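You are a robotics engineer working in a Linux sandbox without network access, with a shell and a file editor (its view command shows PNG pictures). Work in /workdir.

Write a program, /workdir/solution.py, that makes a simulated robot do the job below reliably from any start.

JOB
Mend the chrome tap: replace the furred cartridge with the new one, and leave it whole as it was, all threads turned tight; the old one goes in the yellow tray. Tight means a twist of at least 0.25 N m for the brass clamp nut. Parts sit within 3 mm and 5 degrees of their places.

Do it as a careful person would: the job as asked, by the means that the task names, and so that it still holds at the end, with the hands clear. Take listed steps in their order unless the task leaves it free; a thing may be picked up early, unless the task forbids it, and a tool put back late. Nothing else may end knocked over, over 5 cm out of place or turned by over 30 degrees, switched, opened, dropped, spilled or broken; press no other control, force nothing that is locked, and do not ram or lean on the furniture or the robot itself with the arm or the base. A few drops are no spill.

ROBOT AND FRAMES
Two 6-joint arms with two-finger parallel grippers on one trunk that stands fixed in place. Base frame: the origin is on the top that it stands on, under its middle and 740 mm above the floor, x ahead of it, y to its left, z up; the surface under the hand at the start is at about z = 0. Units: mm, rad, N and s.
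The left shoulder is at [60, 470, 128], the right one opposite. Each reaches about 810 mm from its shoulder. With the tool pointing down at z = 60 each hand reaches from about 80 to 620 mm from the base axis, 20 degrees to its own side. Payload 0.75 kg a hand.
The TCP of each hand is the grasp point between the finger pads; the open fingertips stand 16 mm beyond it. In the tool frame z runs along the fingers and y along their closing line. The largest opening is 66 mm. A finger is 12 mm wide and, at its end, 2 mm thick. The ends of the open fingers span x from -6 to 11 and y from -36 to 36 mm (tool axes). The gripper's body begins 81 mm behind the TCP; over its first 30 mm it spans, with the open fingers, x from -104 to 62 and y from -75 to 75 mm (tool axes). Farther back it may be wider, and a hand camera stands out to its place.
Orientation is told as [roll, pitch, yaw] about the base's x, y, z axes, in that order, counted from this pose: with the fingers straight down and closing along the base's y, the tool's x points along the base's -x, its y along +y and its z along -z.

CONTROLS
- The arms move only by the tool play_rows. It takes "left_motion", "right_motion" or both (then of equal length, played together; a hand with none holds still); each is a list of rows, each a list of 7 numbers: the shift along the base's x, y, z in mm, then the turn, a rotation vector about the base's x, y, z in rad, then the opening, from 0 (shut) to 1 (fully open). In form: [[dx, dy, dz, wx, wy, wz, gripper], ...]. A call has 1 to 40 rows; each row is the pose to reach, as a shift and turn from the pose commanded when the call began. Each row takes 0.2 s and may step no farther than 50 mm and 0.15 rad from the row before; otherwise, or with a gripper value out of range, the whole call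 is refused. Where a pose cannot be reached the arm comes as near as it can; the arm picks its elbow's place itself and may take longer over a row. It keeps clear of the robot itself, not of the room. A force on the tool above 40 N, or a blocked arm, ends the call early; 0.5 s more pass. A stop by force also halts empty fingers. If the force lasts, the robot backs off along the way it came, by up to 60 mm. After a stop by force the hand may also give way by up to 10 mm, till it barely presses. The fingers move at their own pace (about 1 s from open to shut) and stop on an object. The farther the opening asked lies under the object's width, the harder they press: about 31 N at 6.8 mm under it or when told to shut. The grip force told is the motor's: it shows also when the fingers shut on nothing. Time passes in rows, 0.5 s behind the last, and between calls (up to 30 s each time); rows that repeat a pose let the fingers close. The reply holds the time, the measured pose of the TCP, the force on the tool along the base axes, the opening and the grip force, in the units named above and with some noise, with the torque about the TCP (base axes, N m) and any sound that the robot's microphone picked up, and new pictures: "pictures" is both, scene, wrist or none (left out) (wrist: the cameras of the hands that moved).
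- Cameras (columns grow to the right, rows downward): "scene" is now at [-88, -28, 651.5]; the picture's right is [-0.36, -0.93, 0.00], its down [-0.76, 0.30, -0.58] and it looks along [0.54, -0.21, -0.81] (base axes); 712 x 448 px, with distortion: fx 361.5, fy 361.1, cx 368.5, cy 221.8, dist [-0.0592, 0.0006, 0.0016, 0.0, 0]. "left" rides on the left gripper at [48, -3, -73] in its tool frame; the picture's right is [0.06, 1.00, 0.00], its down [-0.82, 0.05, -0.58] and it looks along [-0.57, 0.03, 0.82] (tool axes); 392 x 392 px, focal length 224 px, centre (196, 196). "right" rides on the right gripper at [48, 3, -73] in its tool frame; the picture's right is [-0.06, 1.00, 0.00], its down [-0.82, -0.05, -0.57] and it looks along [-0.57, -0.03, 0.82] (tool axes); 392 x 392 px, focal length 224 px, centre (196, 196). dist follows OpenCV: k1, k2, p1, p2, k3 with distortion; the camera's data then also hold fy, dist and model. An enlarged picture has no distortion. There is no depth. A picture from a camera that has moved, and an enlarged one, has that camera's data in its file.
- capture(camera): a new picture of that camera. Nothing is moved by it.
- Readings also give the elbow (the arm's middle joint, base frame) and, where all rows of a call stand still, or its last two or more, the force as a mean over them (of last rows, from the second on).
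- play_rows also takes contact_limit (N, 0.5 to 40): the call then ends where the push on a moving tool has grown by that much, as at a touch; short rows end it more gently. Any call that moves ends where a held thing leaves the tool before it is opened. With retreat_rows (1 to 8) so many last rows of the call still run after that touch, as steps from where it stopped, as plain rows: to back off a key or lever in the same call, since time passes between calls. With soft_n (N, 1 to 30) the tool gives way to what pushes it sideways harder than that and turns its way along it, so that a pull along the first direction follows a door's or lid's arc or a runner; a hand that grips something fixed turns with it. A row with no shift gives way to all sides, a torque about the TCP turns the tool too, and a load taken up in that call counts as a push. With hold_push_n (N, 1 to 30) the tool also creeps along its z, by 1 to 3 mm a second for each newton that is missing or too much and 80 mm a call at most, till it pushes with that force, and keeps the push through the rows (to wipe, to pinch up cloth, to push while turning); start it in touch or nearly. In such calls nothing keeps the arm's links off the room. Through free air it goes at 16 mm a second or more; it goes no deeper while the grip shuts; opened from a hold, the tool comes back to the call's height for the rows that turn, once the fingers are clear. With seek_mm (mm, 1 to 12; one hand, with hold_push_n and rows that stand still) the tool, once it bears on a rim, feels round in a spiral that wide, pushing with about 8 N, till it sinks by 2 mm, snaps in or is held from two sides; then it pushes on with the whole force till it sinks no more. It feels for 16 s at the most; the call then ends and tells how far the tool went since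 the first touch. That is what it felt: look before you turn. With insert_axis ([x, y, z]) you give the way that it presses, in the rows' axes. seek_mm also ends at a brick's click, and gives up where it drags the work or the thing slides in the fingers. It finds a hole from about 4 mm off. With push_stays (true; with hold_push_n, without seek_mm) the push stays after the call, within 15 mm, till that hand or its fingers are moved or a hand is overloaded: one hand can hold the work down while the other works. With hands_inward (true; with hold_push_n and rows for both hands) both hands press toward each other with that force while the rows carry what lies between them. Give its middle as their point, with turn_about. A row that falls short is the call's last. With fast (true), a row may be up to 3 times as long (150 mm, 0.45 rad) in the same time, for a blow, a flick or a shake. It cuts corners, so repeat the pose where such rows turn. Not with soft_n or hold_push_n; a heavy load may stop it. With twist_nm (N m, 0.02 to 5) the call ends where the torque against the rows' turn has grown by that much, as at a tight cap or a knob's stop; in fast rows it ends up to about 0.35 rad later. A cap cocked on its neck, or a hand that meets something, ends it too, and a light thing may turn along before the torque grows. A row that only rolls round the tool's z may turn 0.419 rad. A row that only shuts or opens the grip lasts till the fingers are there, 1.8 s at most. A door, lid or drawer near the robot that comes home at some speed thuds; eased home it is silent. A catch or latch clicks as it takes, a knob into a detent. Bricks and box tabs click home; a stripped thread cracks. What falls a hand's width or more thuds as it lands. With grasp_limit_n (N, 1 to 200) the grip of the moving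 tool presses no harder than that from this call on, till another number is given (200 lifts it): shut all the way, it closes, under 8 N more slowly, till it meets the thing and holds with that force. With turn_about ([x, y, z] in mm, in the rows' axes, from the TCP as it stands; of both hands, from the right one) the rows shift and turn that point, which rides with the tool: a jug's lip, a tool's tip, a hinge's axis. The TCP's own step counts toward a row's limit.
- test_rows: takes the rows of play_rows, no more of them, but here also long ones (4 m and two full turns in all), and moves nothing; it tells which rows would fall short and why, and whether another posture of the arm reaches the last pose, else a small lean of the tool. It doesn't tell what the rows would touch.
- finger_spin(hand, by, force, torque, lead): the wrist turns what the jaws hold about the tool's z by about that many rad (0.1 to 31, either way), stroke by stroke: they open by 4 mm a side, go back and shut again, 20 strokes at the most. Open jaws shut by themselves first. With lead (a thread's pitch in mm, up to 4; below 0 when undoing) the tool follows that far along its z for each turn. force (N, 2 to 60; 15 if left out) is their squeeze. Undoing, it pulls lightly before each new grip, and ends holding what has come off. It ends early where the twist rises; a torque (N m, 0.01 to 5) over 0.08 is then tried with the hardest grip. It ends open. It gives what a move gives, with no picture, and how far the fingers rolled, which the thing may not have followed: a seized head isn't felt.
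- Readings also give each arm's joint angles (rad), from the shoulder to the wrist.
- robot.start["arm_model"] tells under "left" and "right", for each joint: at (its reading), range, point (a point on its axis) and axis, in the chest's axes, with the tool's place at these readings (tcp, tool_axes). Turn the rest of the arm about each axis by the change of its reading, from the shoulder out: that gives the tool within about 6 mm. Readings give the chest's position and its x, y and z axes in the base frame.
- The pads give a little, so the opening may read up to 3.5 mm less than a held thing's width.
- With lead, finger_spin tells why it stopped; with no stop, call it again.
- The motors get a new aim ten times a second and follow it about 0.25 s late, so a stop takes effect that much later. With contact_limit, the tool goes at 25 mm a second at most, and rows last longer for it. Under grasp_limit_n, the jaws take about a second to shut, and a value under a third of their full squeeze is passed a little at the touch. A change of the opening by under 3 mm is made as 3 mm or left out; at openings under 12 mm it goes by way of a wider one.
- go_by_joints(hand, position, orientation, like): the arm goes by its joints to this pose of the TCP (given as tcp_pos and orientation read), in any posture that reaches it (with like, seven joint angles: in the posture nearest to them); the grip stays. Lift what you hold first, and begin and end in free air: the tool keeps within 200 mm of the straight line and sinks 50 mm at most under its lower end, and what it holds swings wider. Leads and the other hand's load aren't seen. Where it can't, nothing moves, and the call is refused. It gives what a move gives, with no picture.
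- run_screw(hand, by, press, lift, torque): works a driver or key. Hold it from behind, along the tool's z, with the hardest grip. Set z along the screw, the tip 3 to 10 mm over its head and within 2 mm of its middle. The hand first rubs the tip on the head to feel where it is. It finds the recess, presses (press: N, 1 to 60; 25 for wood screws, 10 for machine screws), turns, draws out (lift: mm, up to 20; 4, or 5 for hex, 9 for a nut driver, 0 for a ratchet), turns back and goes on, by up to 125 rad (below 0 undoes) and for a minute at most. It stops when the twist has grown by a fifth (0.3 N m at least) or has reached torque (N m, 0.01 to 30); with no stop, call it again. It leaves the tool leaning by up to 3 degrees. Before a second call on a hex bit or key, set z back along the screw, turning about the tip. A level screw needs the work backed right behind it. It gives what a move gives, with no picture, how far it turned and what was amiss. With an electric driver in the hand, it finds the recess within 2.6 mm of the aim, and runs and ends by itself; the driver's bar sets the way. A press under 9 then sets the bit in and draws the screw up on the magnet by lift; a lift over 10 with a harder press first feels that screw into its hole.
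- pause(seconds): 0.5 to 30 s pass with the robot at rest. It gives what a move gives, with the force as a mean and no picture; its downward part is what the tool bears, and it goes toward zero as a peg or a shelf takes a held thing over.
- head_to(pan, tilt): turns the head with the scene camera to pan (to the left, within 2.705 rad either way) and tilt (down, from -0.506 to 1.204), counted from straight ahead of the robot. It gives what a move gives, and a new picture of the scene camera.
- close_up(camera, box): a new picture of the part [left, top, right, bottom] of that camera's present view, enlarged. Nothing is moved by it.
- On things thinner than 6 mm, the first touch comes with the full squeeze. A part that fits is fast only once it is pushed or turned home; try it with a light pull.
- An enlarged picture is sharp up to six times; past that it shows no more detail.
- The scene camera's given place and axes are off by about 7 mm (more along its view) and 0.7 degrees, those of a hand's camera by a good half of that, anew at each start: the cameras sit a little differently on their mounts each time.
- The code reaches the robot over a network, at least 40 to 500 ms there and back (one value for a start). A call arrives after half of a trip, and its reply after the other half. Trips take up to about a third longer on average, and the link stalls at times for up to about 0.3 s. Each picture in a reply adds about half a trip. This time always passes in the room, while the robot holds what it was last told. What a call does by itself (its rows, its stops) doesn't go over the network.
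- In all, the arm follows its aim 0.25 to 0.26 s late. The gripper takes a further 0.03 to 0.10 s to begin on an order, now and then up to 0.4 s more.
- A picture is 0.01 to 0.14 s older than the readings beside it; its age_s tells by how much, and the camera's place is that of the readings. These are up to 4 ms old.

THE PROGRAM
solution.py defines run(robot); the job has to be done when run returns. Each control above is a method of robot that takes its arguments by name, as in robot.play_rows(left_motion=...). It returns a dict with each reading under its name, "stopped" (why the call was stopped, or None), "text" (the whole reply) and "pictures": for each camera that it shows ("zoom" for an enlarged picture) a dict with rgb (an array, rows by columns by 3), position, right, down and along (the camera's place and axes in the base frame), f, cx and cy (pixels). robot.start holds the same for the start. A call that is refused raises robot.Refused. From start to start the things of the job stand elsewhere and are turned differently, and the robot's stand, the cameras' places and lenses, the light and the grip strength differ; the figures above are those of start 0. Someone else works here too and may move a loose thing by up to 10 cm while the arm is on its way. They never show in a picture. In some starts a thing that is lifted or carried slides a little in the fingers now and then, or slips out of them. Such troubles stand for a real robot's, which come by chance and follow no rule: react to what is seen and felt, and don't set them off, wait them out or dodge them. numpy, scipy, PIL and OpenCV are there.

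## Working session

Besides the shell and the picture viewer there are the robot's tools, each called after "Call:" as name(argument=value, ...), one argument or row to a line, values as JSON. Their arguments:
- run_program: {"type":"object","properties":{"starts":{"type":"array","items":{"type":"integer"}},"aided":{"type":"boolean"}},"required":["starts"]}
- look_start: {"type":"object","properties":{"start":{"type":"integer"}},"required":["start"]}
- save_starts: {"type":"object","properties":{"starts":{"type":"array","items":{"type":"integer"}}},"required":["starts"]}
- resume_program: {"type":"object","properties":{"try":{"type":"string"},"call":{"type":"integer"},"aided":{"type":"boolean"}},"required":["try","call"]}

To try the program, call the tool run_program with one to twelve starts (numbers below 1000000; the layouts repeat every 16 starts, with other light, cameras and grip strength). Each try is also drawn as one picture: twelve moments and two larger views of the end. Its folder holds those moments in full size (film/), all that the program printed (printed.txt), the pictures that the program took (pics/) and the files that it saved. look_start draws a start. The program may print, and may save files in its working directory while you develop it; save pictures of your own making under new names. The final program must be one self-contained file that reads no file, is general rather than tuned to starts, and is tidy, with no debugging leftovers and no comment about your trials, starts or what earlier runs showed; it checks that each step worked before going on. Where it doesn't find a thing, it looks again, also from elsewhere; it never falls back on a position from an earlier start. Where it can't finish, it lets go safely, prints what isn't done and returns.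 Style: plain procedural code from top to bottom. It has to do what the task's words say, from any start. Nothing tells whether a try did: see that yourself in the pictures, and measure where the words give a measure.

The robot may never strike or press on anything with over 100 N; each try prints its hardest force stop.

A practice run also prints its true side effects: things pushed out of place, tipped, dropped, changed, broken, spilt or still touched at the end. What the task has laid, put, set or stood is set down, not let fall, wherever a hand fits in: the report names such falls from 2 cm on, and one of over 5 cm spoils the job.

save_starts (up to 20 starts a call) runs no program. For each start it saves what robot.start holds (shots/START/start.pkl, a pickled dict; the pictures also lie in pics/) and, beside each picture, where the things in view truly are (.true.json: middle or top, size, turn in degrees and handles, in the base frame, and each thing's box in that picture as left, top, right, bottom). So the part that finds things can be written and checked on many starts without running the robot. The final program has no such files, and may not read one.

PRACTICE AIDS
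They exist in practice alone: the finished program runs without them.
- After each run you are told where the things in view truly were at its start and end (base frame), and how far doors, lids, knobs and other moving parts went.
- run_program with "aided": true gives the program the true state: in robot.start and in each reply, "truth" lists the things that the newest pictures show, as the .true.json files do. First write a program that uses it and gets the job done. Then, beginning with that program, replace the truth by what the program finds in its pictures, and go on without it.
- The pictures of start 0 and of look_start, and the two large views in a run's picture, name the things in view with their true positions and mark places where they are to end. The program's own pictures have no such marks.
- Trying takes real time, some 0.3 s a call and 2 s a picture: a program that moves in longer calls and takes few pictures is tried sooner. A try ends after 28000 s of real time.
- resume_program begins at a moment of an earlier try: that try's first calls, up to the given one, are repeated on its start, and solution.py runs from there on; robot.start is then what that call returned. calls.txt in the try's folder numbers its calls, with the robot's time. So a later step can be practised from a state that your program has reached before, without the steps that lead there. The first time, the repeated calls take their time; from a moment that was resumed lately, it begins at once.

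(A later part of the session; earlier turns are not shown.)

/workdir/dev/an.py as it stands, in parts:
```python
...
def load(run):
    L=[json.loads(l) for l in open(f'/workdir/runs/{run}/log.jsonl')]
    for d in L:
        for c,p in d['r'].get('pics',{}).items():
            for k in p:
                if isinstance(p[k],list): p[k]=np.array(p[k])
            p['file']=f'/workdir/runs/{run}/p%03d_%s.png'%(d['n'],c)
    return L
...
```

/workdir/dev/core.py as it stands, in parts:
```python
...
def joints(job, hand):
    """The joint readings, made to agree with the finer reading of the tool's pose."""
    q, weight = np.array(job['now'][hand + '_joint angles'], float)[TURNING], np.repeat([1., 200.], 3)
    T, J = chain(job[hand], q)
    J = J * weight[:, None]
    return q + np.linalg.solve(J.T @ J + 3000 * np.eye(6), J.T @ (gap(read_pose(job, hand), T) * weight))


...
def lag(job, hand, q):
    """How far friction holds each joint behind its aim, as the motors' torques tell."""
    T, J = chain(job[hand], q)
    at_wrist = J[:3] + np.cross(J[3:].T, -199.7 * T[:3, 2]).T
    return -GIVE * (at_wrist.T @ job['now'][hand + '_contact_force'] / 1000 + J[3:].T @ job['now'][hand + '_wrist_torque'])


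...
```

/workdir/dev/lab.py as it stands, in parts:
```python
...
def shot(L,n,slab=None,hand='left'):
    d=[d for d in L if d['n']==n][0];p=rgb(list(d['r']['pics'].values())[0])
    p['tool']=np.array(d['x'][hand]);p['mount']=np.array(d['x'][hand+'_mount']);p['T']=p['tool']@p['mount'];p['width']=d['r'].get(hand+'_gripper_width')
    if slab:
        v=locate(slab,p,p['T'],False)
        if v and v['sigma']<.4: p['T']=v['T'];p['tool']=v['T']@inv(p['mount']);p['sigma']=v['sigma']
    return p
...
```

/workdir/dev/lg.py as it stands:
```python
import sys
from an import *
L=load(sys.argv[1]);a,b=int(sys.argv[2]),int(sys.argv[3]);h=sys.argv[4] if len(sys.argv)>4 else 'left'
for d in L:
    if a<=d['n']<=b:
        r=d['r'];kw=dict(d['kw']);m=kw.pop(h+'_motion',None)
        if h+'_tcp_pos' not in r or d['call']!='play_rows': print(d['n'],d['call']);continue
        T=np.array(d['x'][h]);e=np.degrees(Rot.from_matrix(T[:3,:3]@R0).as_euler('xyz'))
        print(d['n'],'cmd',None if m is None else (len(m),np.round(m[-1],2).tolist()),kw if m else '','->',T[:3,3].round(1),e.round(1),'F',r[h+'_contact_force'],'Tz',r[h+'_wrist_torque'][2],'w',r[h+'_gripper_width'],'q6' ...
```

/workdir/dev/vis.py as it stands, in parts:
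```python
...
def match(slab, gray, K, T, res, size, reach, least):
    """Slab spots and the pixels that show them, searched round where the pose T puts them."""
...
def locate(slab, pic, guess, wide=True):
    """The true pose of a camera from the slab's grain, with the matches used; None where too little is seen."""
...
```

Call:
run_program(
  starts=[1,3,6,7,8,10,11,13,15,16,25,30],
  aided=true,
)

```text
start 1: the program ran to its end; ended at 636 s after 456 calls; force stops 0; side effects: none; picture: runs/031_start1/film.png
truly, at the start (base frame, mm): new cartridge middle [405.0, -91.0, 49.0], turned 173.0 degrees; chrome shroud middle [390.0, 40.0, 120.0], turned -90.0 degrees; chrome tap lever middle [357.0, 40.0, 152.0], turned -90.0 degrees; yellow tray top [250.0, -175.0, 13.0], turned -90.0 degrees; mixer tap body middle [344.0, 40.0, 62.0], turned -90.0 degrees; yellow tray middle [250.0, -175.0, 24.0], turned -90.0 degrees; plumbing job board middle [350.0, 40.0, 14.0], turned -90.0 degrees; tap leaflet middle [624.0, 48.0, 133.0], turned -90.0 degrees
truly, at the end (base frame, mm): chrome shroud middle [391.0, 41.0, 120.0], turned -86.0 degrees; chrome tap lever middle [358.0, 40.0, 152.0], turned -89.0 degrees; furred cartridge middle [253.0, -185.0, 26.0], turned 17.0 degrees; yellow tray top [250.0, -175.0, 13.0], turned -90.0 degrees; yellow tray middle [250.0, -175.0, 24.0], turned -90.0 degrees; mixer tap body middle [344.0, 41.0, 62.0], turned -90.0 degrees; plumbing job board middle [350.0, 40.0, 14.0], turned -90.0 degrees; tap leaflet middle [624.0, 48.0, 133.0], turned -90.0 degrees
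done

start 3: the program ran to its end; ended at 623 s after 408 calls; force stops 0; side effects: none; picture: runs/031_start3/film.png
truly, at the start (base frame, mm): new cartridge middle [335.0, -122.0, 49.0], turned -19.0 degrees; chrome shroud middle [390.0, 40.0, 120.0], turned -90.0 degrees; chrome tap lever middle [357.0, 40.0, 152.0], turned -90.0 degrees; yellow tray top [250.0, -175.0, 13.0], turned -90.0 degrees; yellow tray middle [250.0, -175.0, 24.0], turned -90.0 degrees; mixer tap body middle [344.0, 40.0, 62.0], turned -90.0 degrees; plumbing job board middle [350.0, 40.0, 14.0], turned -90.0 degrees; tap leaflet middle [620.0, 40.0, 133.0], turned -90.0 degrees
truly, at the end (base frame, mm): new cartridge middle [390.0, 41.0, 118.0], turned -91.0 degrees; chrome shroud middle [390.0, 41.0, 120.0], turned -89.0 degrees; chrome tap lever middle [357.0, 41.0, 152.0], turned -90.0 degrees; furred cartridge middle [253.0, -180.0, 26.0], turned 19.0 degrees; yellow tray top [250.0, -175.0, 13.0], turned -90.0 degrees; yellow tray middle [250.0, -175.0, 24.0], turned -90.0 degrees; mixer tap body middle [343.0, 41.0, 62.0], turned -90.0 degrees; plumbing job board middle [350.0, 40.0, 14.0], turned -90.0 degrees; tap leaflet middle [620.0, 40.0, 133.0], turned -90.0 degrees
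done

start 6: the program ran to its end; ended at 424 s after 256 calls; force stops 0; side effects: tp new is still touched; picture: runs/031_start6/film.png
truly, at the start (base frame, mm): new cartridge middle [453.0, -109.0, 49.0], turned -140.0 degrees; chrome shroud middle [390.0, 40.0, 120.0], turned -90.0 degrees; chrome tap lever middle [357.0, 40.0, 152.0], turned -90.0 degrees; yellow tray top [250.0, -175.0, 13.0], turned -90.0 degrees; yellow tray middle [250.0, -175.0, 24.0], turned -90.0 degrees; mixer tap body middle [344.0, 40.0, 62.0], turned -90.0 degrees; plumbing job board middle [350.0, 40.0, 14.0], turned -90.0 degrees; tap leaflet middle [620.0, 40.0, 133.0], turned -90.0 degrees
truly, at the end (base frame, mm): new cartridge middle [397.0, 53.0, 154.0], turned -135.0 degrees; red thrust ring middle [424.0, 186.0, 14.0], turned -49.0 degrees; brass clamp nut middle [341.0, 191.0, 23.0], turned -113.0 degrees; chrome shroud middle [388.0, 277.0, 28.0], turned -89.0 degrees; chrome tap lever middle [261.0, 276.0, 22.0], turned -90.0 degrees; furred cartridge middle [253.0, -181.0, 26.0], turned 17.0 degrees; yellow tray top [250.0, -175.0, 13.0], turned -90.0 degrees; mixer tap body middle [343.0, 41.0, 62.0], turned -90.0 degrees; plumbing job board middle [350.0, 40.0, 14.0], turned -90.0 degrees; tap leaflet middle [620.0, 40.0, 133.0], turned -90.0 degrees; yellow tray middle [250.0, -175.0, 24.0], turned -90.0 degrees
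FAILED 255 Trouble('the cartridge does not go down on to the tap')

start 7: the program ran to its end; ended at 688 s after 421 calls; force stops 0; side effects: none; picture: runs/031_start7/film.png
truly, at the start (base frame, mm): new cartridge middle [358.0, -104.0, 49.0], turned -118.0 degrees; chrome shroud middle [390.0, 40.0, 120.0], turned -90.0 degrees; chrome tap lever middle [357.0, 40.0, 152.0], turned -90.0 degrees; yellow tray top [250.0, -175.0, 13.0], turned -90.0 degrees; yellow tray middle [250.0, -175.0, 24.0], turned -90.0 degrees; mixer tap body middle [344.0, 40.0, 62.0], turned -90.0 degrees; plumbing job board middle [350.0, 40.0, 14.0], turned -90.0 degrees; tap leaflet middle [620.0, 40.0, 133.0], turned -90.0 degrees
truly, at the end (base frame, mm): new cartridge middle [390.0, 40.0, 118.0], turned -90.0 degrees; chrome shroud middle [390.0, 41.0, 120.0], turned -84.0 degrees; chrome tap lever middle [357.0, 41.0, 152.0], turned -91.0 degrees; furred cartridge middle [253.0, -182.0, 26.0], turned 19.0 degrees; yellow tray top [250.0, -175.0, 13.0], turned -90.0 degrees; yellow tray middle [250.0, -175.0, 24.0], turned -90.0 degrees; mixer tap body middle [344.0, 40.0, 62.0], turned -90.0 degrees; plumbing job board middle [350.0, 40.0, 14.0], turned -90.0 degrees; tap leaflet middle [620.0, 40.0, 133.0], turned -90.0 degrees
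done

start 8: the program ran to its end; ended at 635 s after 410 calls; force stops 0; side effects: tp shroud is still touched; picture: runs/031_start8/film.png
truly, at the start (base frame, mm): new cartridge middle [364.0, -189.0, 49.0], turned -81.0 degrees; chrome shroud middle [390.0, 40.0, 120.0], turned -90.0 degrees; chrome tap lever middle [357.0, 40.0, 152.0], turned -90.0 degrees; yellow tray top [250.0, -175.0, 13.0], turned -90.0 degrees; yellow tray middle [250.0, -175.0, 24.0], turned -90.0 degrees; mixer tap body middle [344.0, 40.0, 62.0], turned -90.0 degrees; plumbing job board middle [350.0, 40.0, 14.0], turned -90.0 degrees; tap leaflet middle [625.0, 46.0, 133.0], turned -90.0 degrees
truly, at the end (base frame, mm): brass clamp nut middle [389.0, 41.0, 119.0], turned -139.0 degrees; chrome shroud middle [387.0, 46.0, 158.0], turned -77.0 degrees; chrome tap lever middle [258.0, 275.0, 22.0], turned -87.0 degrees; furred cartridge middle [248.0, -187.0, 26.0], turned 19.0 degrees; yellow tray top [250.0, -175.0, 13.0], turned -90.0 degrees; mixer tap body middle [342.0, 41.0, 62.0], turned -90.0 degrees; plumbing job board middle [350.0, 40.0, 14.0], turned -90.0 degrees; tap leaflet middle [625.0, 46.0, 133.0], turned -90.0 degrees; yellow tray middle [250.0, -175.0, 24.0], turned -90.0 degrees
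FAILED 409 Trouble('the shroud does not go down on to the tap')

start 10: the program ran to its end; ended at 616 s after 435 calls; force stops 0; side effects: none; picture: runs/031_start10/film.png
truly, at the start (base frame, mm): new cartridge middle [364.0, -102.0, 49.0], turned 15.0 degrees; chrome shroud middle [390.0, 40.0, 120.0], turned -90.0 degrees; chrome tap lever middle [357.0, 40.0, 152.0], turned -90.0 degrees; yellow tray top [250.0, -175.0, 13.0], turned -90.0 degrees; yellow tray middle [250.0, -175.0, 24.0], turned -90.0 degrees; mixer tap body middle [344.0, 40.0, 62.0], turned -90.0 degrees; plumbing job board middle [350.0, 40.0, 14.0], turned -90.0 degrees; tap leaflet middle [620.0, 40.0, 133.0], turned -90.0 degrees
truly, at the end (base frame, mm): new cartridge middle [390.0, 42.0, 118.0], turned 88.0 degrees; chrome shroud middle [390.0, 41.0, 120.0], turned -88.0 degrees; chrome tap lever middle [357.0, 41.0, 152.0], turned -90.0 degrees; furred cartridge middle [255.0, -187.0, 26.0], turned 18.0 degrees; yellow tray top [250.0, -175.0, 13.0], turned -90.0 degrees; yellow tray middle [250.0, -175.0, 24.0], turned -90.0 degrees; mixer tap body middle [343.0, 41.0, 62.0], turned -90.0 degrees; plumbing job board middle [350.0, 40.0, 14.0], turned -90.0 degrees; tap leaflet middle [620.0, 40.0, 133.0], turned -90.0 degrees
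done

start 11: the program ran to its end; ended at 176 s after 115 calls; force stops 0; side effects: tp nut is still touched; picture: runs/031_start11/film.png
truly, at the start (base frame, mm): new cartridge middle [486.0, -128.0, 49.0], turned -165.0 degrees; chrome shroud middle [390.0, 40.0, 120.0], turned -90.0 degrees; chrome tap lever middle [357.0, 40.0, 152.0], turned -90.0 degrees; yellow tray top [250.0, -175.0, 13.0], turned -90.0 degrees; yellow tray middle [250.0, -175.0, 24.0], turned -90.0 degrees; mixer tap body middle [344.0, 40.0, 62.0], turned -90.0 degrees; plumbing job board middle [350.0, 40.0, 14.0], turned -90.0 degrees; tap leaflet middle [620.0, 40.0, 133.0], turned -90.0 degrees
truly, at the end (base frame, mm): new cartridge middle [486.0, -128.0, 49.0], turned -165.0 degrees; brass clamp nut middle [386.0, 41.0, 121.0], turned -86.0 degrees; chrome shroud middle [389.0, 275.0, 28.0], turned -90.0 degrees; chrome tap lever middle [260.0, 277.0, 22.0], turned -90.0 degrees; furred cartridge middle [386.0, 41.0, 120.0], turned -89.0 degrees; yellow tray top [250.0, -175.0, 13.0], turned -90.0 degrees; mixer tap body middle [341.0, 40.0, 62.0], turned -90.0 degrees; plumbing job board middle [350.0, 40.0, 14.0], turned -90.0 degrees; tap leaflet middle [620.0, 40.0, 133.0], turned -90.0 degrees; yellow tray middle [250.0, -175.0, 24.0], turned -90.0 degrees
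FAILED 114 Trouble('the fingers do not get hold of the nut')

start 13: the program ran to its end; ended at 652 s after 434 calls; force stops 0; side effects: none; picture: runs/031_start13/film.png
truly, at the start (base frame, mm): new cartridge middle [477.0, -98.0, 49.0], turned -63.0 degrees; chrome shroud middle [390.0, 40.0, 120.0], turned -90.0 degrees; chrome tap lever middle [357.0, 40.0, 152.0], turned -90.0 degrees; yellow tray top [250.0, -175.0, 13.0], turned -90.0 degrees; yellow tray middle [250.0, -175.0, 24.0], turned -90.0 degrees; mixer tap body middle [344.0, 40.0, 62.0], turned -90.0 degrees; plumbing job board middle [350.0, 40.0, 14.0], turned -90.0 degrees; tap leaflet middle [621.0, 49.0, 133.0], turned -90.0 degrees
truly, at the end (base frame, mm): chrome shroud middle [389.0, 41.0, 120.0], turned -86.0 degrees; chrome tap lever middle [356.0, 42.0, 152.0], turned -90.0 degrees; furred cartridge middle [256.0, -181.0, 26.0], turned 21.0 degrees; yellow tray top [250.0, -175.0, 13.0], turned -90.0 degrees; yellow tray middle [250.0, -175.0, 24.0], turned -90.0 degrees; mixer tap body middle [343.0, 41.0, 62.0], turned -90.0 degrees; plumbing job board middle [350.0, 40.0, 14.0], turned -90.0 degrees; tap leaflet middle [621.0, 49.0, 133.0], turned -90.0 degrees
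done

start 15: the program ran to its end; ended at 693 s after 502 calls; force stops 0; side effects: none; picture: runs/031_start15/film.png
truly, at the start (base frame, mm): new cartridge middle [367.0, -124.0, 49.0], turned -20.0 degrees; chrome shroud middle [390.0, 40.0, 120.0], turned -90.0 degrees; chrome tap lever middle [357.0, 40.0, 152.0], turned -90.0 degrees; yellow tray top [250.0, -175.0, 13.0], turned -90.0 degrees; yellow tray middle [250.0, -175.0, 24.0], turned -90.0 degrees; mixer tap body middle [344.0, 40.0, 62.0], turned -90.0 degrees; plumbing job board middle [350.0, 40.0, 14.0], turned -90.0 degrees; green work shorts middle [111.0, 795.0, 33.0], its own corners (two of the hem, then the upper outer ends) [[59.0, 803.0, 1.0], [64.0, 686.0, 1.0], [172.0, 672.0, 3.0], [199.0, 821.0, 3.0]], the middle of its top edge [128.0, 716.0, 1.0], 18% lying open; tap leaflet middle [623.0, 23.0, 133.0], turned -90.0 degrees
truly, at the end (base frame, mm): chrome shroud middle [389.0, 41.0, 120.0], turned -89.0 degrees; chrome tap lever middle [356.0, 42.0, 152.0], turned -91.0 degrees; furred cartridge middle [253.0, -181.0, 26.0], turned 19.0 degrees; yellow tray top [250.0, -175.0, 13.0], turned -90.0 degrees; yellow tray middle [250.0, -175.0, 24.0], turned -90.0 degrees; mixer tap body middle [343.0, 41.0, 62.0], turned -90.0 degrees; plumbing job board middle [350.0, 40.0, 14.0], turned -90.0 degrees
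done

start 16: the program ran to its end; ended at 706 s after 436 calls; force stops 0; side effects: none; picture: runs/031_start16/film.png
truly, at the start (base frame, mm): new cartridge middle [375.0, -184.0, 49.0], turned 120.0 degrees; chrome shroud middle [290.0, 40.0, 120.0], turned -90.0 degrees; chrome tap lever middle [257.0, 40.0, 152.0], turned -90.0 degrees; yellow tray top [150.0, -175.0, 13.0], turned -90.0 degrees; mixer tap body middle [244.0, 40.0, 62.0], turned -90.0 degrees; plumbing job board middle [250.0, 40.0, 14.0], turned -90.0 degrees; tap leaflet middle [520.0, 40.0, 133.0], turned -90.0 degrees; yellow tray middle [150.0, -175.0, 24.0], turned -90.0 degrees
truly, at the end (base frame, mm): new cartridge middle [290.0, 41.0, 118.0], turned 90.0 degrees; chrome shroud middle [290.0, 41.0, 120.0], turned -90.0 degrees; chrome tap lever middle [257.0, 41.0, 152.0], turned -91.0 degrees; furred cartridge middle [144.0, -188.0, 25.0], turned -161.0 degrees; yellow tray top [150.0, -175.0, 13.0], turned -90.0 degrees; yellow tray middle [150.0, -175.0, 24.0], turned -90.0 degrees; mixer tap body middle [243.0, 41.0, 62.0], turned -90.0 degrees; plumbing job board middle [250.0, 40.0, 14.0], turned -90.0 degrees; tap leaflet middle [520.0, 40.0, 133.0], turned -90.0 degrees
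done

start 25: the program ran to its end; ended at 746 s after 479 calls; force stops 0; side effects: none; picture: runs/031_start25/film.png
truly, at the start (base frame, mm): new cartridge middle [377.0, -180.0, 49.0], turned -136.0 degrees; chrome shroud middle [390.0, 40.0, 120.0], turned -90.0 degrees; chrome tap lever middle [357.0, 40.0, 152.0], turned -90.0 degrees; yellow tray top [250.0, -175.0, 13.0], turned -90.0 degrees; yellow tray middle [250.0, -175.0, 24.0], turned -90.0 degrees; mixer tap body middle [344.0, 40.0, 62.0], turned -90.0 degrees; plumbing job board middle [350.0, 40.0, 14.0], turned -90.0 degrees; tap leaflet middle [620.0, 40.0, 133.0], turned -90.0 degrees
truly, at the end (base frame, mm): new cartridge middle [391.0, 41.0, 118.0], turned -91.0 degrees; chrome shroud middle [390.0, 41.0, 120.0], turned -90.0 degrees; chrome tap lever middle [357.0, 41.0, 152.0], turned -90.0 degrees; furred cartridge middle [253.0, -182.0, 26.0], turned 20.0 degrees; yellow tray top [250.0, -175.0, 13.0], turned -90.0 degrees; yellow tray middle [250.0, -175.0, 24.0], turned -90.0 degrees; mixer tap body middle [344.0, 41.0, 62.0], turned -90.0 degrees; plumbing job board middle [350.0, 40.0, 14.0], turned -90.0 degrees; tap leaflet middle [620.0, 40.0, 133.0], turned -90.0 degrees
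done

start 30: the program ran to its end; ended at 623 s after 433 calls; force stops 0; side effects: none; picture: runs/031_start30/film.png
truly, at the start (base frame, mm): new cartridge middle [390.0, -106.0, 49.0], turned -72.0 degrees; chrome shroud middle [390.0, 40.0, 120.0], turned -90.0 degrees; chrome tap lever middle [357.0, 40.0, 152.0], turned -90.0 degrees; yellow tray top [250.0, -175.0, 13.0], turned -90.0 degrees; yellow tray middle [250.0, -175.0, 24.0], turned -90.0 degrees; mixer tap body middle [344.0, 40.0, 62.0], turned -90.0 degrees; green work shorts middle [111.0, 795.0, 33.0], its own corners (two of the hem, then the upper outer ends) [[59.0, 803.0, 1.0], [64.0, 686.0, 1.0], [172.0, 672.0, 3.0], [199.0, 821.0, 3.0]], the middle of its top edge [128.0, 716.0, 1.0], 18% lying open; plumbing job board middle [350.0, 40.0, 14.0], turned -90.0 degrees; tap leaflet middle [620.0, 40.0, 133.0], turned -90.0 degrees
truly, at the end (base frame, mm): chrome shroud middle [389.0, 42.0, 120.0], turned -89.0 degrees; chrome tap lever middle [356.0, 42.0, 152.0], turned -91.0 degrees; furred cartridge middle [248.0, -184.0, 26.0], turned 25.0 degrees; yellow tray top [250.0, -175.0, 13.0], turned -90.0 degrees; yellow tray middle [250.0, -175.0, 24.0], turned -90.0 degrees; mixer tap body middle [343.0, 42.0, 62.0], turned -90.0 degrees; plumbing job board middle [350.0, 40.0, 14.0], turned -90.0 degrees; tap leaflet middle [620.0, 40.0, 133.0], turned -90.0 degrees
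done
```

```bash
cd /workdir/runs; f(){ grep -v Traceback 031_start$1/dev.txt | cut -c1-170 | awk -v a=$2 -v b=$3 '$1+0>=a && $1+0<=b' | grep -v "tint\|  yaw\|(12, 2, 14)"; }; f 6 185 235; echo ---11; f 11 85 120;  echo ---8; f 8 345 385
```

```text
185 == lay_in_tray
188   fit cartridge (10, 2, 10) [-152.5 -198.8  127.6] lean [-16.4  48.9] seen 0.92 | T new [453, -109, 49] y-140 t0 fur [244, -179, 117] y-13 t65
188   held [ 1.7  0.3 -5. ] yaw 109.0
189   fit tray (20, 20, 0) [-138.3 -218.2   39. ] lean [-0.  0.] seen 0.56 | T  [250, -175, 24] y-90 t0
192 push 4  p [-142.6 -203.8   43.1] o [  0.3  31.8 106.6] F [-0.6, 2.7, 7.3] Tz -0.19 w 16.3 q6 -0.61
194 == find right cartridge
197   spots cartridge [[44.0, -148.0]]
200   fit cartridge (30, 30, 0) [  64.6 -152.4   74.5] lean [-0.  0.] seen 0.93 | T new [453, -109, 49] y-140 t0 fur [253, -181, 26] y17 t90
202   fit cartridge (10, 10, 0) [  64.2 -152.2   74.5] lean [-0.  0.] seen 0.92 | T new [453, -109, 49] y-140 t0 fur [253, -181, 26] y17 t90
206 grip cartridge p [  67.4 -150.3   72. ] o [ -0.1 -28.   41.2] F [0.7, 1.0, 6.2] Tz -0.01 w 16.5 q6 -0.02
208   fit cartridge (10, 2, 10) [  63.  -153.9  121.2] lean [ 0.8 -0.5] seen 0.92 | T new [452, -111, 95] y-140 t1 fur [253, -181, 26] y17 t90
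208   held [ 2.4 -0.3 -4.7] yaw 41.2
208 == put_in
211   fit cartridge (10, 2, 10) [ -0.4  -2.  191.5] lean [0.1 0.4] seen 0.94 | T new [388, 41, 164] y-125 t1 fur [253, -181, 26] y17 t90
211   held [ 2.4 -0.2 -4.9] yaw 56.1
211   fit socket (5, 5, 5) [  5.7   6.3 114.2] lean [ 0. -0.] seen 0.52 | T  [343, 41, 62] y-90 t0
213   fit cartridge (10, 2, 10) [ -0.3  -0.1 182.1] lean [0.  0.3] seen 0.95 | T new [394, 50, 155] y-125 t0 fur [253, -181, 26] y17 t90
213   held [ 2.4 -0.2 -4.9] yaw 56.1
214 push 8  p [  3.7   6.  177.8] o [ -0.9 -29.2  56.6] F [6.6, 10.6, 12.0] Tz -0.02 w 16.5 q6 -0.04
215   fit cartridge (10, 2, 10) [  1.4   2.3 180.8] lean [-0.9 -1. ] seen 0.94 | T new [396, 52, 154] y-125 t1 fur [253, -181, 26] y17 t90
215   held [ 2.4 -0.2 -4.8] yaw 56.2
220   fit cartridge (10, 2, 10) [  0.5  -0.1 185.3] lean [-0.2 -0. ] seen 0.91 | T new [394, 49, 158] y-125 t0 fur [253, -181, 26] y17 t90
220   held [ 2.4 -0.2 -4.8] yaw 56.3
221 push 8  p [  3.5   5.1 177.6] o [ -0.7 -29.5  56.6] F [6.4, 11.2, 12.5] Tz 0.01 w 16.3 q6 -0.04
222   fit cartridge (10, 2, 10) [  1.2   1.3 180.6] lean [-1.  -1.1] seen 0.93 | T new [396, 51, 154] y-125 t1 fur [253, -181, 26] y17 t90
222   held [ 2.3 -0.2 -4.8] yaw 56.3
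226   fit cartridge (10, 2, 10) [  0.1  -0.9 185.6] lean [-0.1  0.3] seen 0.93 | T new [394, 48, 159] y-125 t1 fur [253, -181, 26] y17 t90
226   held [ 2.3 -0.1 -4.9] yaw 56.2
227 push 8 {'seek_mm': 3} p [  2.6   3.8 176.2] o [ -0.9 -30.5  57.3] F [-8.9, -11.2, 6.9] Tz -0.03 w 16.3 q6 -0.05
228   fit cartridge (10, 2, 10) [  0.   -0.1 180.6] lean [-2.9 -2.7] seen 0.94 | T new [395, 51, 154] y-129 t4 fur [253, -181, 26] y17 t90
228   held [ 1.8  0.  -6.1] yaw 56.8
235   fit cartridge (10, 2, 10) [  2.2  -1.1 183.8] lean [0.3 0.1] seen 0.95 | T new [396, 48, 157] y-130 t1 fur [253, -181, 26] y17 t90
235   held [ 1.8  0.  -6.1] yaw 55.9
---11
86   fit shroud (10, 2, 10) [ -2.7 236.6  64. ] lean [0.1 0.4] seen 0.92 | T  [389, 276, 47] y-90 t1
86   held [ 8.6  0.4 -9.4] yaw -34.9
87 push 6  p [  4.2 230.   35. ] o [ -0.3  -0.7 -35.3] F [-1.4, 1.2, 16.5] Tz -0.12 w 48.2 q6 -0.08
90 == strip nut
93   fit nut (4, 4, 0) [  0.8  -0.2 133. ] lean [ 0. -0.] seen 0.88 | T  [390, 41, 119] y-90 t0
102 grip nut p [  3.6   1.6 127.6] o [ -0.8  -0.7 158.1] F [-1.5, 3.0, 3.4] Tz -0.06 w 39.4 q6 -2.60
103 !! stopped in row 7 (left hand): the held thing left the tool; the commanded pose is now the measured one
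103 roll 5.20 p [ 19.3  16.7 130.9] o [  0.7   0.7 -45.2] F [-2.8, 4.4, -1.7] Tz 0.01 w 0.0 q6 0.09
106 !! stopped in row 1 (left hand): the arm was blocked (hand on something outside); the commanded pose is now the m
108 !! stopped in row 3 (left hand): the arm was blocked (hand on something outside); the commanded pose is now the m
112 !! stopped in row 2 (left hand): the arm was blocked (hand on something outside); the commanded pose is now the m
114 grip nut p [ 18.1   1.8 135. ] o [  1.6   2.7 165.6] F [15.4, -12.6, 3.6] Tz 0.15 w 0.0 q6 -2.49
114 File "solution.py", line 1257, in g
---8
346 grip shroud p [  2.4 236.4  30.3] o [  0.    0.3 -35.2] F [-2.7, 2.2, 5.3] Tz 0.05 w 48.6 q6 -0.09
348   fit shroud (10, 2, 10) [  0.6 239.   96.2] lean [ 0.2 -0.4] seen 0.93 | T  [391, 278, 77] y-89 t0
348   held [  2.9   0.  -16.5] yaw -35.0
348 == put_on shroud
352   fit shroud (10, 2, 10) [  1.9  -1.3 207.5] lean [0.1 0. ] seen 0.81 | T  [392, 39, 187] y-89 t0
352   held [  3.    0.  -16.5] yaw -34.8
357   fit shroud (10, 2, 10) [  1.7  -0.7 179.5] lean [-0.   0.2] seen 0.90 | T  [392, 40, 159] y-90 t1
357   held [  3.    0.  -16.7] yaw -35.1
358 push 8  p [  6.2  -4.3 146.4] o [ -0.2  -1.2 -35.3] F [8.8, -11.6, 11.6] Tz -0.01 w 48.2 q6 0.29
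359   fit shroud (10, 2, 10) [  8.1  -6.8 158.6] lean [ 3.3 -0.2] seen 0.54 | T  [397, 36, 143] y-87 t23
359   held [ -7.4  -0.  -15. ] yaw -35.2
364   fit shroud (10, 2, 10) [  0.9   0.5 175. ] lean [ 2.8 -0.7] seen 1.00 | T  [391, 41, 155] y-84 t3
364   held [ -8.1   0.8 -15.4] yaw -34.8
365 push 8  p [ -0.3  -0.5 128.7] o [ -0.4 -24.  -34.5] F [-1.3, 0.4, 13.5] Tz 0.04 w 48.2 q6 0.43
366   fit shroud (10, 2, 10) [  0.8   0.  146.1] lean [1.1 1.5] seen 0.87 | T  [392, 40, 126] y-84 t2
366   held [ -7.9   0.7 -15.7] yaw -34.8
372   fit shroud (10, 2, 10) [  0.8   0.  180.3] lean [-0.6  0.3] seen 0.98 | T  [392, 40, 160] y-84 t1
372   held [ -7.9   0.7 -15.7] yaw -35.0
373 !! stopped in row 18 (left hand): it sank and bears again, or is held from two sides; the commanded pose is now t
373 push 8 {'seek_mm': 3} p [  5.1  -3.9 148.3] o [  0.7 -26.3 -36.3] F [-0.1, 2.3, -0.1] Tz -0.03 w 47.5 q6 0.41
374   fit shroud (10, 2, 10) [ 11.8  -9.7 171.5] lean [-1.1  0.6] seen 0.46 | T  [400, 34, 146] y-83 t23
374   held [-24.3  -1.1  -7.3] yaw -35.5
380   fit shroud (10, 2, 10) [  6.2  -2.6 178.4] lean [-1.1 -2.1] seen 0.92 | T  [385, 49, 157] y-79 t5
380   held [-30.5  -1.8  -0.6] yaw -34.9
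384   fit shroud (10, 2, 10) [  2.3   5.7 174.8] lean [0.2 0.5] seen 0.90 | T  [381, 51, 153] y-79 t4
384   held [-28.    2.8  -2.7] yaw -34.8
```

```bash
cd /workdir/dev; cat > t37.py <<'E'
from lab import *
import re,sys
for s in (1,3,6,7,8,10,13,15,16,25,30):
    run='031_start%d'%s;L=load(run)
    lines=open('/workdir/runs/%s/dev.txt'%run).read().split('\n')
    fs=sorted(glob.glob('/workdir/runs/%s/state_*.pkl'%run),key=lambda f:int(f.split('_')[-1][:-4]));job=pickle.load(open(fs[-1],'rb'))
    for i,l in enumerate(lines):
        m=re.match(r'(\d+) push 8',l)
        if not m: continue
        n=int(m[1]);prev=[x for x in lines[:i] if re.match(r'\d+ +fit \w+ \(10, 2',x)][-1];nxt=[x for x in lines[i:] if re.match(r'\d+ +fit \w+ \(10, 2',x)][0]
        g=lambda x:(x.split()[2],np.array(re.search(r'\[([^\]]*)\]',x)[1].split(),float))
        name,p=g(prev);hand='right' if name=='cartridge' else 'left'
        pic=shot(L,n-1,hand=hand);v=locate(job['slab'],pic,pic['T'],False)
        tr={t['name']:np.array(t['centre']) for t in L[n-1]['r']['truth'] if 'centre' in t}
        key=[k for k in tr if (name if name!='cartridge' else 'new') in k][0]
        d=tr[key][:2]-tr.get('mixer tap body',np.zeros(3))[:2]-[46-33*(name=='lever'),0]
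        A=np.array(L[n-1]['x'][hand]);B=np.array(L[n]['x'][hand])
        job['now']=L[n-2]['r'];q=joints(job,hand)
        print(s,n,name[:4],'est',(p[:2]-job['axis']).round(1),'z %.0f'%p[2],'true',d,'loc',v and '%.2f %d'%(v['sigma'],len(v['spots'])),'drift',(B-A)[:3,3].round(1),'lag',(lag(job,hand,q)*1e3).round()[[1,2,4]],'end z %.0f'%g(nxt)[1][2],nxt.split()[-1] if name!='cartridge' else '')
E
python3 t37.py | sort -k3,3 -s
```

```text
1 234 cart est [ 0.1 -0.9] z 178 true [0. 0.] loc 0.26 53 drift [ -0.4  -1.7 -29.6] lag [-7. -7.  6.] end z 148 
3 217 cart est [ 0.1 -0.5] z 183 true [0. 0.] loc 0.16 52 drift [  0.2  -0.5 -34.9] lag [-21.  -7.   5.] end z 148 
6 214 cart est [-0.7  0.2] z 182 true [5. 9.] loc 0.55 34 drift [ 1.8  2.3 -1.1] lag [ 8. -4. -5.] end z 181 
6 221 cart est [0.1 0.2] z 185 true [5. 8.] loc 0.56 33 drift [ 0.8  1.4 -4.6] lag [ 4. -8.  4.] end z 181 
6 227 cart est [-0.3 -0.6] z 186 true [5. 7.] loc 0.62 34 drift [ 0.1  1.  -6.2] lag [11. -6.  5.] end z 181 
6 243 cart est [ 0.3 -0.1] z 187 true [6. 8.] loc 0.54 36 drift [-2.  -3.7 -7. ] lag [-9. -5. -3.] end z 180 
6 251 cart est [ 0.4 -0.4] z 184 true [6. 8.] loc 0.51 32 drift [ 3.5  3.5 -3.3] lag [14.  1. -2.] end z 180 
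7 216 cart est [ 0.5 -0.1] z 174 true [1. 1.] loc 0.32 45 drift [ -0.7  -0.2 -26.9] lag [-13.   5.  -7.] end z 148 
8 203 cart est [-0.8 -0.7] z 187 true [0. 0.] loc 0.32 46 drift [  0.6  -0.5 -38.8] lag [-9. -8.  4.] end z 149 
10 221 cart est [-0.4 -0.8] z 179 true [-1.  0.] loc 0.33 42 drift [ -0.2   0.7 -30.9] lag [-23. -11.   5.] end z 147 
13 209 cart est [-0.2  0.8] z 177 true [1. 2.] loc 0.32 42 drift [ 0.3 -0.5 -0.5] lag [-15.   6.  -5.] end z 175 
13 215 cart est [ 0.3 -0. ] z 185 true [1. 1.] loc 0.30 32 drift [ 1.5  3.3 -8.3] lag [11. -4.  5.] end z 177 
13 223 cart est [ 0.5 -0.4] z 183 true [1. 0.] loc 0.44 30 drift [ -2.4  -2.6 -35.1] lag [-23.   4.  -6.] end z 147 
15 245 cart est [-0.2  0.3] z 174 true [1. 1.] loc 0.33 49 drift [ -1.1  -0.7 -25.7] lag [-26.   1.  -4.] end z 147 
16 215 cart est [-0.6 -0.1] z 182 true [0. 1.] loc 0.21 41 drift [-1.2  2.1 -4.4] lag [-20. -11.   1.] end z 176 
16 231 cart est [-0.8 -0.3] z 187 true [0. 0.] loc 0.32 36 drift [  0.1   0.8 -38.3] lag [-1. -8.  5.] end z 148 
25 279 cart est [-0.6 -1. ] z 185 true [0. 0.] loc 0.24 56 drift [  0.5  -0.9 -36.2] lag [-20.   3.  -2.] end z 148 
30 218 cart est [-1.   0.1] z 180 true [0. 1.] loc 0.46 44 drift [  1.4   0.4 -19.1] lag [-20.  -7.   4.] end z 164 
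30 228 cart est [ 0.2 -0.2] z 177 true [1. 1.] loc 0.50 32 drift [ -0.    0.  -27.6] lag [-19.   6.  -5.] end z 149 
1 435 leve est [-0.8  0.5] z 191 true [0. 1.] loc 0.17 110 drift [  0.2   0.1 -23.3] lag [-12.  -6.   4.] end z 167 t2
3 391 leve est [ 0.7 -0. ] z 187 true [1. 0.] loc 0.17 105 drift [ -0.3   0.2 -19.1] lag [-26.  -5.   1.] end z 167 t2
7 397 leve est [-0.2 -0.8] z 188 true [0. 1.] loc 0.21 105 drift [  0.3  -1.  -22.6] lag [ 7. -1.  5.] end z 167 t0
10 414 leve est [0.7 0.4] z 189 true [1. 1.] loc 0.27 97 drift [  0.1   0.5 -21.1] lag [7. 1. 4.] end z 166 t1
13 417 leve est [-0.2  1.1] z 181 true [0. 2.] loc 0.29 100 drift [  0.4  -0.1 -12.3] lag [-20.  -9.   4.] end z 167 t2
15 483 leve est [-0.  -0.4] z 188 true [ 2. -1.] loc 0.30 88 drift [ -1.1   1.5 -19.7] lag [6. 1. 4.] end z 167 t0
16 419 leve est [-0.8 -0.8] z 190 true [0. 1.] loc 0.22 98 drift [  0.5  -2.5 -21.8] lag [-24.  -8.  -4.] end z 166 t1
25 462 leve est [0.4 0.3] z 188 true [1. 1.] loc 0.17 96 drift [ -0.1   0.6 -19.7] lag [-27.  -9.  -2.] end z 167 t2
30 409 leve est [-0.3  1. ] z 186 true [0. 2.] loc 0.20 105 drift [-0.8  0.3 -6.9] lag [-26.  -6.  -6.] end z 178 t2
30 416 leve est [0.9 0.2] z 179 true [1. 0.] loc 0.18 106 drift [ -0.8   0.  -11.7] lag [-18.  -2.  -5.] end z 167 t1
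1 324 nut est [-0.3  0.7] z 167 true [0. 1.] loc 0.11 168 drift [ -0.4   0.1 -28.7] lag [-13.  -9.   5.] end z 138 t0
3 298 nut est [0.4 1.1] z 167 true [0. 1.] loc 0.12 162 drift [  0.1  -1.4 -29.3] lag [-19. -10.   4.] end z 137 t0
7 297 nut est [0.1 0.9] z 166 true [0. 2.] loc 0.12 166 drift [ -0.2  -1.1 -28.3] lag [-14.  -7.  -2.] end z 138 t0
8 290 nut est [-0.2 -0.6] z 168 true [ 1. -1.] loc 0.08 168 drift [  1.5  -0.5 -28.7] lag [ 8. -2.  3.] end z 142 t0
8 298 nut est [-0.1  0.7] z 165 true [1. 1.] loc 0.08 168 drift [ -0.5   0.1 -26.3] lag [-25. -10.   5.] end z 138 t0
10 304 nut est [0.2 0.1] z 170 true [0. 0.] loc 0.08 165 drift [  0.2  -0.3 -32. ] lag [-17.  -6.  -4.] end z 138 t0
13 306 nut est [-0.3  0.5] z 170 true [0. 1.] loc 0.10 165 drift [ -0.2   0.8 -32.4] lag [-6. -8.  5.] end z 138 t0
15 385 nut est [-0.3 -0.8] z 170 true [ 1. -1.] loc 0.10 155 drift [ -0.6   0.8 -32.3] lag [ 2.  1. -5.] end z 138 t0
16 322 nut est [-0.5  0.4] z 166 true [0. 1.] loc 0.09 163 drift [  0.4  -0.8 -28.3] lag [ 6. -6.  3.] end z 137 t0
25 369 nut est [0.3 1.1] z 170 true [0. 1.] loc 0.11 155 drift [ -1.4  -1.  -31.9] lag [-5. -7.  1.] end z 138 t0
30 314 nut est [-0.5  0.4] z 177 true [0. 0.] loc 0.11 164 drift [ -0.1   0.  -39. ] lag [ 7. -5.  6.] end z 138 t0
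1 295 ring est [-0.3 -0.1] z 168 true [0. 1.] loc 0.11 173 drift [ -1.7   1.4 -38.4] lag [-7. -4.  5.] end z 130 t2
3 268 ring est [0.4 1.1] z 173 true [1. 1.] loc 0.11 169 drift [  0.7   0.  -43.7] lag [-22.  -3.  -3.] end z 129 t1
7 267 ring est [0.6 0.4] z 164 true [1. 1.] loc 0.11 175 drift [ -1.2  -0.6 -35.5] lag [-23.  -6.  -6.] end z 129 t0
8 258 ring est [-0.2  0.6] z 172 true [1. 1.] loc 0.10 183 drift [  0.6  -0.1 -41.9] lag [-23.  -7.  -4.] end z 130 t2
10 274 ring est [0.8 0.5] z 166 true [0. 1.] loc 0.09 175 drift [ -1.    1.1 -36.8] lag [-15.  -3.  -5.] end z 129 t1
13 271 ring est [0.  0.7] z 170 true [0. 1.] loc 0.10 171 drift [ -1.1   2.2 -17.3] lag [-20.  -6.   5.] end z 151 t1
13 276 ring est [ 1.  -0.2] z 171 true [1. 0.] loc 0.09 171 drift [ -0.2  -0.3 -41.4] lag [10.  1.  5.] end z 129 t1
15 352 ring est [ 0.3 -1.1] z 170 true [ 1. -1.] loc 0.10 170 drift [ -1.6   2.7 -39.2] lag [-17.  -8.   4.] end z 129 t2
16 280 ring est [ 0.  -0.9] z 171 true [0. 0.] loc 0.11 179 drift [  1.2  -0.8 -42.5] lag [13. -6.  4.] end z 128 t1
25 334 ring est [1.  0.3] z 169 true [1. 0.] loc 0.11 166 drift [ -0.1   1.  -39.8] lag [-5. -1. -4.] end z 129 t0
30 285 ring est [0.  0.4] z 170 true [0. 0.] loc 0.11 174 drift [ -0.9   0.7 -40.5] lag [-16.  -5.  -3.] end z 129 t0
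1 396 shro est [-0.1  0. ] z 170 true [0. 0.] loc 0.13 158 drift [ -0.2  -0.1 -28.4] lag [-24.  -4.  -5.] end z 140 t1
3 357 shro est [0.3 0.2] z 172 true [0. 0.] loc 0.12 151 drift [  1.   -0.3 -31.7] lag [-20.  -9.   4.] end z 140 t1
7 363 shro est [0.5 1. ] z 172 true [0. 1.] loc 0.12 157 drift [ -0.3  -0.9 -31.6] lag [-21.  -7.   6.] end z 140 t1
8 358 shro est [ 0.8 -0.1] z 180 true [2. 0.] loc 0.11 169 drift [  2.7  -2.8 -16.5] lag [10. -4.  0.] end z 159 t23
8 365 shro est [0.  1.1] z 175 true [1. 1.] loc 0.08 113 drift [  0.6  -2.2 -28.8] lag [-22.  -9.   5.] end z 146 t2
8 373 shro est [-0.1  0.6] z 180 true [1. 0.] loc 0.10 97 drift [  5.1  -3.9 -14.2] lag [ 1. -3. -5.] end z 172 t23
8 389 shro est [-5.  -3.4] z 178 true [-11.   0.] loc 0.21 43 drift [ 5.3 -7.2 -4.2] lag [ 6.  0. -5.] end z 173 t0
8 405 shro est [ 6.1 -2.9] z 177 true [-8. 10.] loc 0.34 37 drift [ 6.  -8.  -7.5] lag [-32.  13.   7.] end z 167 t6
10 367 shro est [0.7 0.1] z 177 true [1. 1.] loc 0.11 164 drift [ -0.3  -0.1 -36.5] lag [ 9. -2.  4.] end z 140 t0
13 369 shro est [-0.1 -0.1] z 166 true [0. 1.] loc 0.11 149 drift [ -0.4   0.1 -26.3] lag [-20.  -0.  -4.] end z 140 t0
15 445 shro est [0.8 0.1] z 169 true [1. 1.] loc 0.13 147 drift [ -0.7   0.1 -28.7] lag [-20.  -1.  -5.] end z 141 t1
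16 380 shro est [-0.6 -0.4] z 180 true [0. 0.] loc 0.11 150 drift [  0.2  -0.4 -40. ] lag [ 7. -7.  4.] end z 140 t0
25 428 shro est [0.9 0.4] z 173 true [1. 1.] loc 0.13 138 drift [ -1.2  -0.9 -32. ] lag [-14.  -1.  -5.] end z 140 t1
30 375 shro est [ 1.  -0.4] z 179 true [ 1. -1.] loc 0.13 147 drift [ -0.6  -0.5 -34.4] lag [ 9.  3. -6.] end z 145 t2
```

```bash
cd /workdir/dev; python3 lg.py 031_start11 93 104 | cut -c1-220; head -40 ../runs/031_start11/dev.txt | cut -c1-150
```

```text
93 close_up
94 cmd (3, [-2.88, 1.59, -2.27, -0.05, -0.03, 0.01, 1.0]) {} -> [  2.   -2.  169.6] [ -0.1  -0.4 -35. ] F [13.8, -18.1, 5.4] Tz 0.0 w 66.0 q6 0.314 
95 cmd (3, [-1.7, 2.38, -16.21, 0.01, 0.01, 0.0, 1.0]) {} -> [ -1.4   1.4 150.9] [  0.    0.9 -35.1] F [13.9, -18.8, 4.0] Tz 0.0 w 66.0 q6 0.312 
96 cmd (2, [1.84, -0.84, -13.36, -0.0, -0.01, 0.01, 1.0]) {} -> [ -0.2   0.9 137.9] [  0.1   0.6 -35.2] F [13.7, -17.1, 3.3] Tz -0.01 w 66.0 q6 0.311 
97 cmd (2, [0.6, -0.37, -11.64, -0.0, -0.0, 0.01, 1.0]) {} -> [ -0.1   1.4 125.4] [  0.2   0.4 -35. ] F [13.5, -16.2, 3.1] Tz -0.03 w 66.0 q6 0.314 
98 cmd (1, [0.0, 0.0, 0.0, 0.0, 0.0, 0.0, 0.85]) {} -> [ -0.6   2.2 126. ] [  0.1  -0.3 -35. ] F [-0.4, -1.5, -4.1] Tz 0.04 w 56.0 q6 0.314 
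99 cmd (1, [1.6, -2.44, -3.6, 0.01, 0.01, -0.0, 0.85]) {} -> [  0.7  -0.1 135.9] [ -0.2  -1.  -35. ] F [-9.4, 12.7, -3.9] Tz 0.04 w 56.0 q6 0.312 
100 cmd (1, [0.34, -0.25, -8.23, 0.01, 0.01, 0.0, 0.85]) {} -> [  0.6  -0.7 128.9] [ -0.    0.  -35.1] F [-7.4, 8.6, -2.4] Tz 0.02 w 56.0 q6 0.312 
101 cmd (8, [-0.0, -0.0, -0.0, -0.04, -0.31, -2.9, 0.85]) {} -> [  1.3  -0.2 127.7] [ -0.4  -0.9 158.6] F [-5.8, 7.4, -2.7] Tz 0.04 w 56.0 q6 -2.59 
102 cmd (1, [0.0, 0.0, 0.0, 0.0, 0.0, 0.0, 0.0]) {} -> [  3.6   1.6 127.6] [ -0.8  -0.7 158.1] F [-1.5, 3.0, 3.4] Tz -0.06 w 39.4 q6 -2.602 
103 cmd (13, [0.02, 0.13, 1.23, 0.08, 0.55, 5.17, 0.0]) {} -> [ 19.3  16.7 130.9] [  0.7   0.7 -45.2] F [-2.8, 4.4, -1.7] Tz 0.01 w 0.0 q6 0.093 stopped in row 7 (left hand): the held thing left the tool; 
104 cmd (1, [0.0, 0.0, 0.0, 0.0, 0.0, 0.0, 0.85]) {} -> [ 39.5  35.9 132.2] [  1.6   1.  -44. ] F [10.9, -3.2, 8.4] Tz -0.23 w 54.7 q6 0.066 
9 fingers [ 0.456  3.458 -3.37   0.003  0.004 -0.005] 0.99
25 calibration left 0.48 8
31 fingers [-0.511  0.652  3.606 -0.004 -0.008  0.011] 0.94
43 calibration right 0.49 6
44 == strip lever
47   fit lever (4, 4, 0) [  1.2  -0.4 165. ] lean [-0. -0.] seen 0.84 | T  [357, 40, 152] y-90 t0
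53 grip lever p [  3.7  -2.8 161.1] o [ -0.1 -20.  -34.6] F [-3.0, 3.6, 1.6] Tz -0.08 w 46.8 q6 0.39
54 !! heard: pop
55   fit lever (10, 2, 10) [  1.3   2.1 192.4] lean [-2.7  1.3] seen 0.82 | T  [359, 41, 178] y-89 t2
55   held [ 4.2  0.4 -5.8] yaw 0.7
56   fit lever (10, 2, 10) [  1.4   2.1 192.3] lean [-2.7  1.5] seen 0.83 | T  [359, 41, 178] y-89 t2
56   held [ 4.2  0.4 -5.7] yaw 0.5
57 == set_down lever
61   fit lever (10, 2, 10) [-97.9 238.4  49.6] lean [-0.  -0.2] seen 0.85 | T  [260, 278, 38] y-90 t1
61   held [ 4.3  0.4 -6.1] yaw -0.1
62 push 6  p [-93.2 233.6  28.4] o [  0.2 -15.4 -35.2] F [-1.0, 1.4, 5.6] Tz -0.01 w 46.5 q6 0.15
65 == strip shroud
68   fit shroud (4, 4, 0) [  0.8  -0.2 139. ] lean [ 0. -0.] seen 0.70 | T  [390, 41, 120] y-90 t0
75 grip shroud p [  4.7  -2.6 125.7] o [  0.   -0.4 -34.8] F [9.5, -11.6, 0.2] Tz 0.02 w 48.2 q6 0.32
76 !! heard: pop
81   fit shroud (10, 2, 10) [ -2.3   0.8 207. ] lean [-0.1  0.4] seen 0.89 | T  [387, 42, 187] y-89 t0
81   held [ 8.6  0.3 -9.5] yaw -34.8
82 == set_down shroud
86   fit shroud (10, 2, 10) [ -2.7 236.6  64. ] lean [0.1 0.4] seen 0.92 | T  [389, 276, 47] y-90 t1
86   held [ 8.6  0.4 -9.4] yaw -34.9
87 push 6  p [  4.2 230.   35. ] o [ -0.3  -0.7 -35.3] F [-1.4, 1.2, 16.5] Tz -0.12 w 48.2 q6 -0.08
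90 == strip nut
93   fit nut (4, 4, 0) [  0.8  -0.2 133. ] lean [ 0. -0.] seen 0.88 | T  [390, 41, 119] y-90 t0
102 grip nut p [  3.6   1.6 127.6] o [ -0.8  -0.7 158.1] F [-1.5, 3.0, 3.4] Tz -0.06 w 39.4 q6 -2.60
103 !! stopped in row 7 (left hand): the held thing left the tool; the commanded pose is now the measured one
103 roll 5.20 p [ 19.3  16.7 130.9] o [  0.7   0.7 -45.2] F [-2.8, 4.4, -1.7] Tz 0.01 w 0.0 q6 0.09
106 !! stopped in row 1 (left hand): the arm was blocked (hand on something outside); the commanded pose is now the m
108 !! stopped in row 3 (left hand): the arm was blocked (hand on something outside); the commanded pose is now the m
112 !! stopped in row 2 (left hand): the arm was blocked (hand on something outside); the commanded pose is now the m
114 grip nut p [ 18.1   1.8 135. ] o [  1.6   2.7 165.6] F [15.4, -12.6, 3.6] Tz 0.15 w 0.0 q6 -2.49
114 File "solution.py", line 1257, in g
    r=f(*a,**k)
  File "solution.py", line 1034, in strip
    take_off(job, name, P, attempt)
    ~~~~~~~~^^^^^^^^^^^^^^^^^^^^^^^
```

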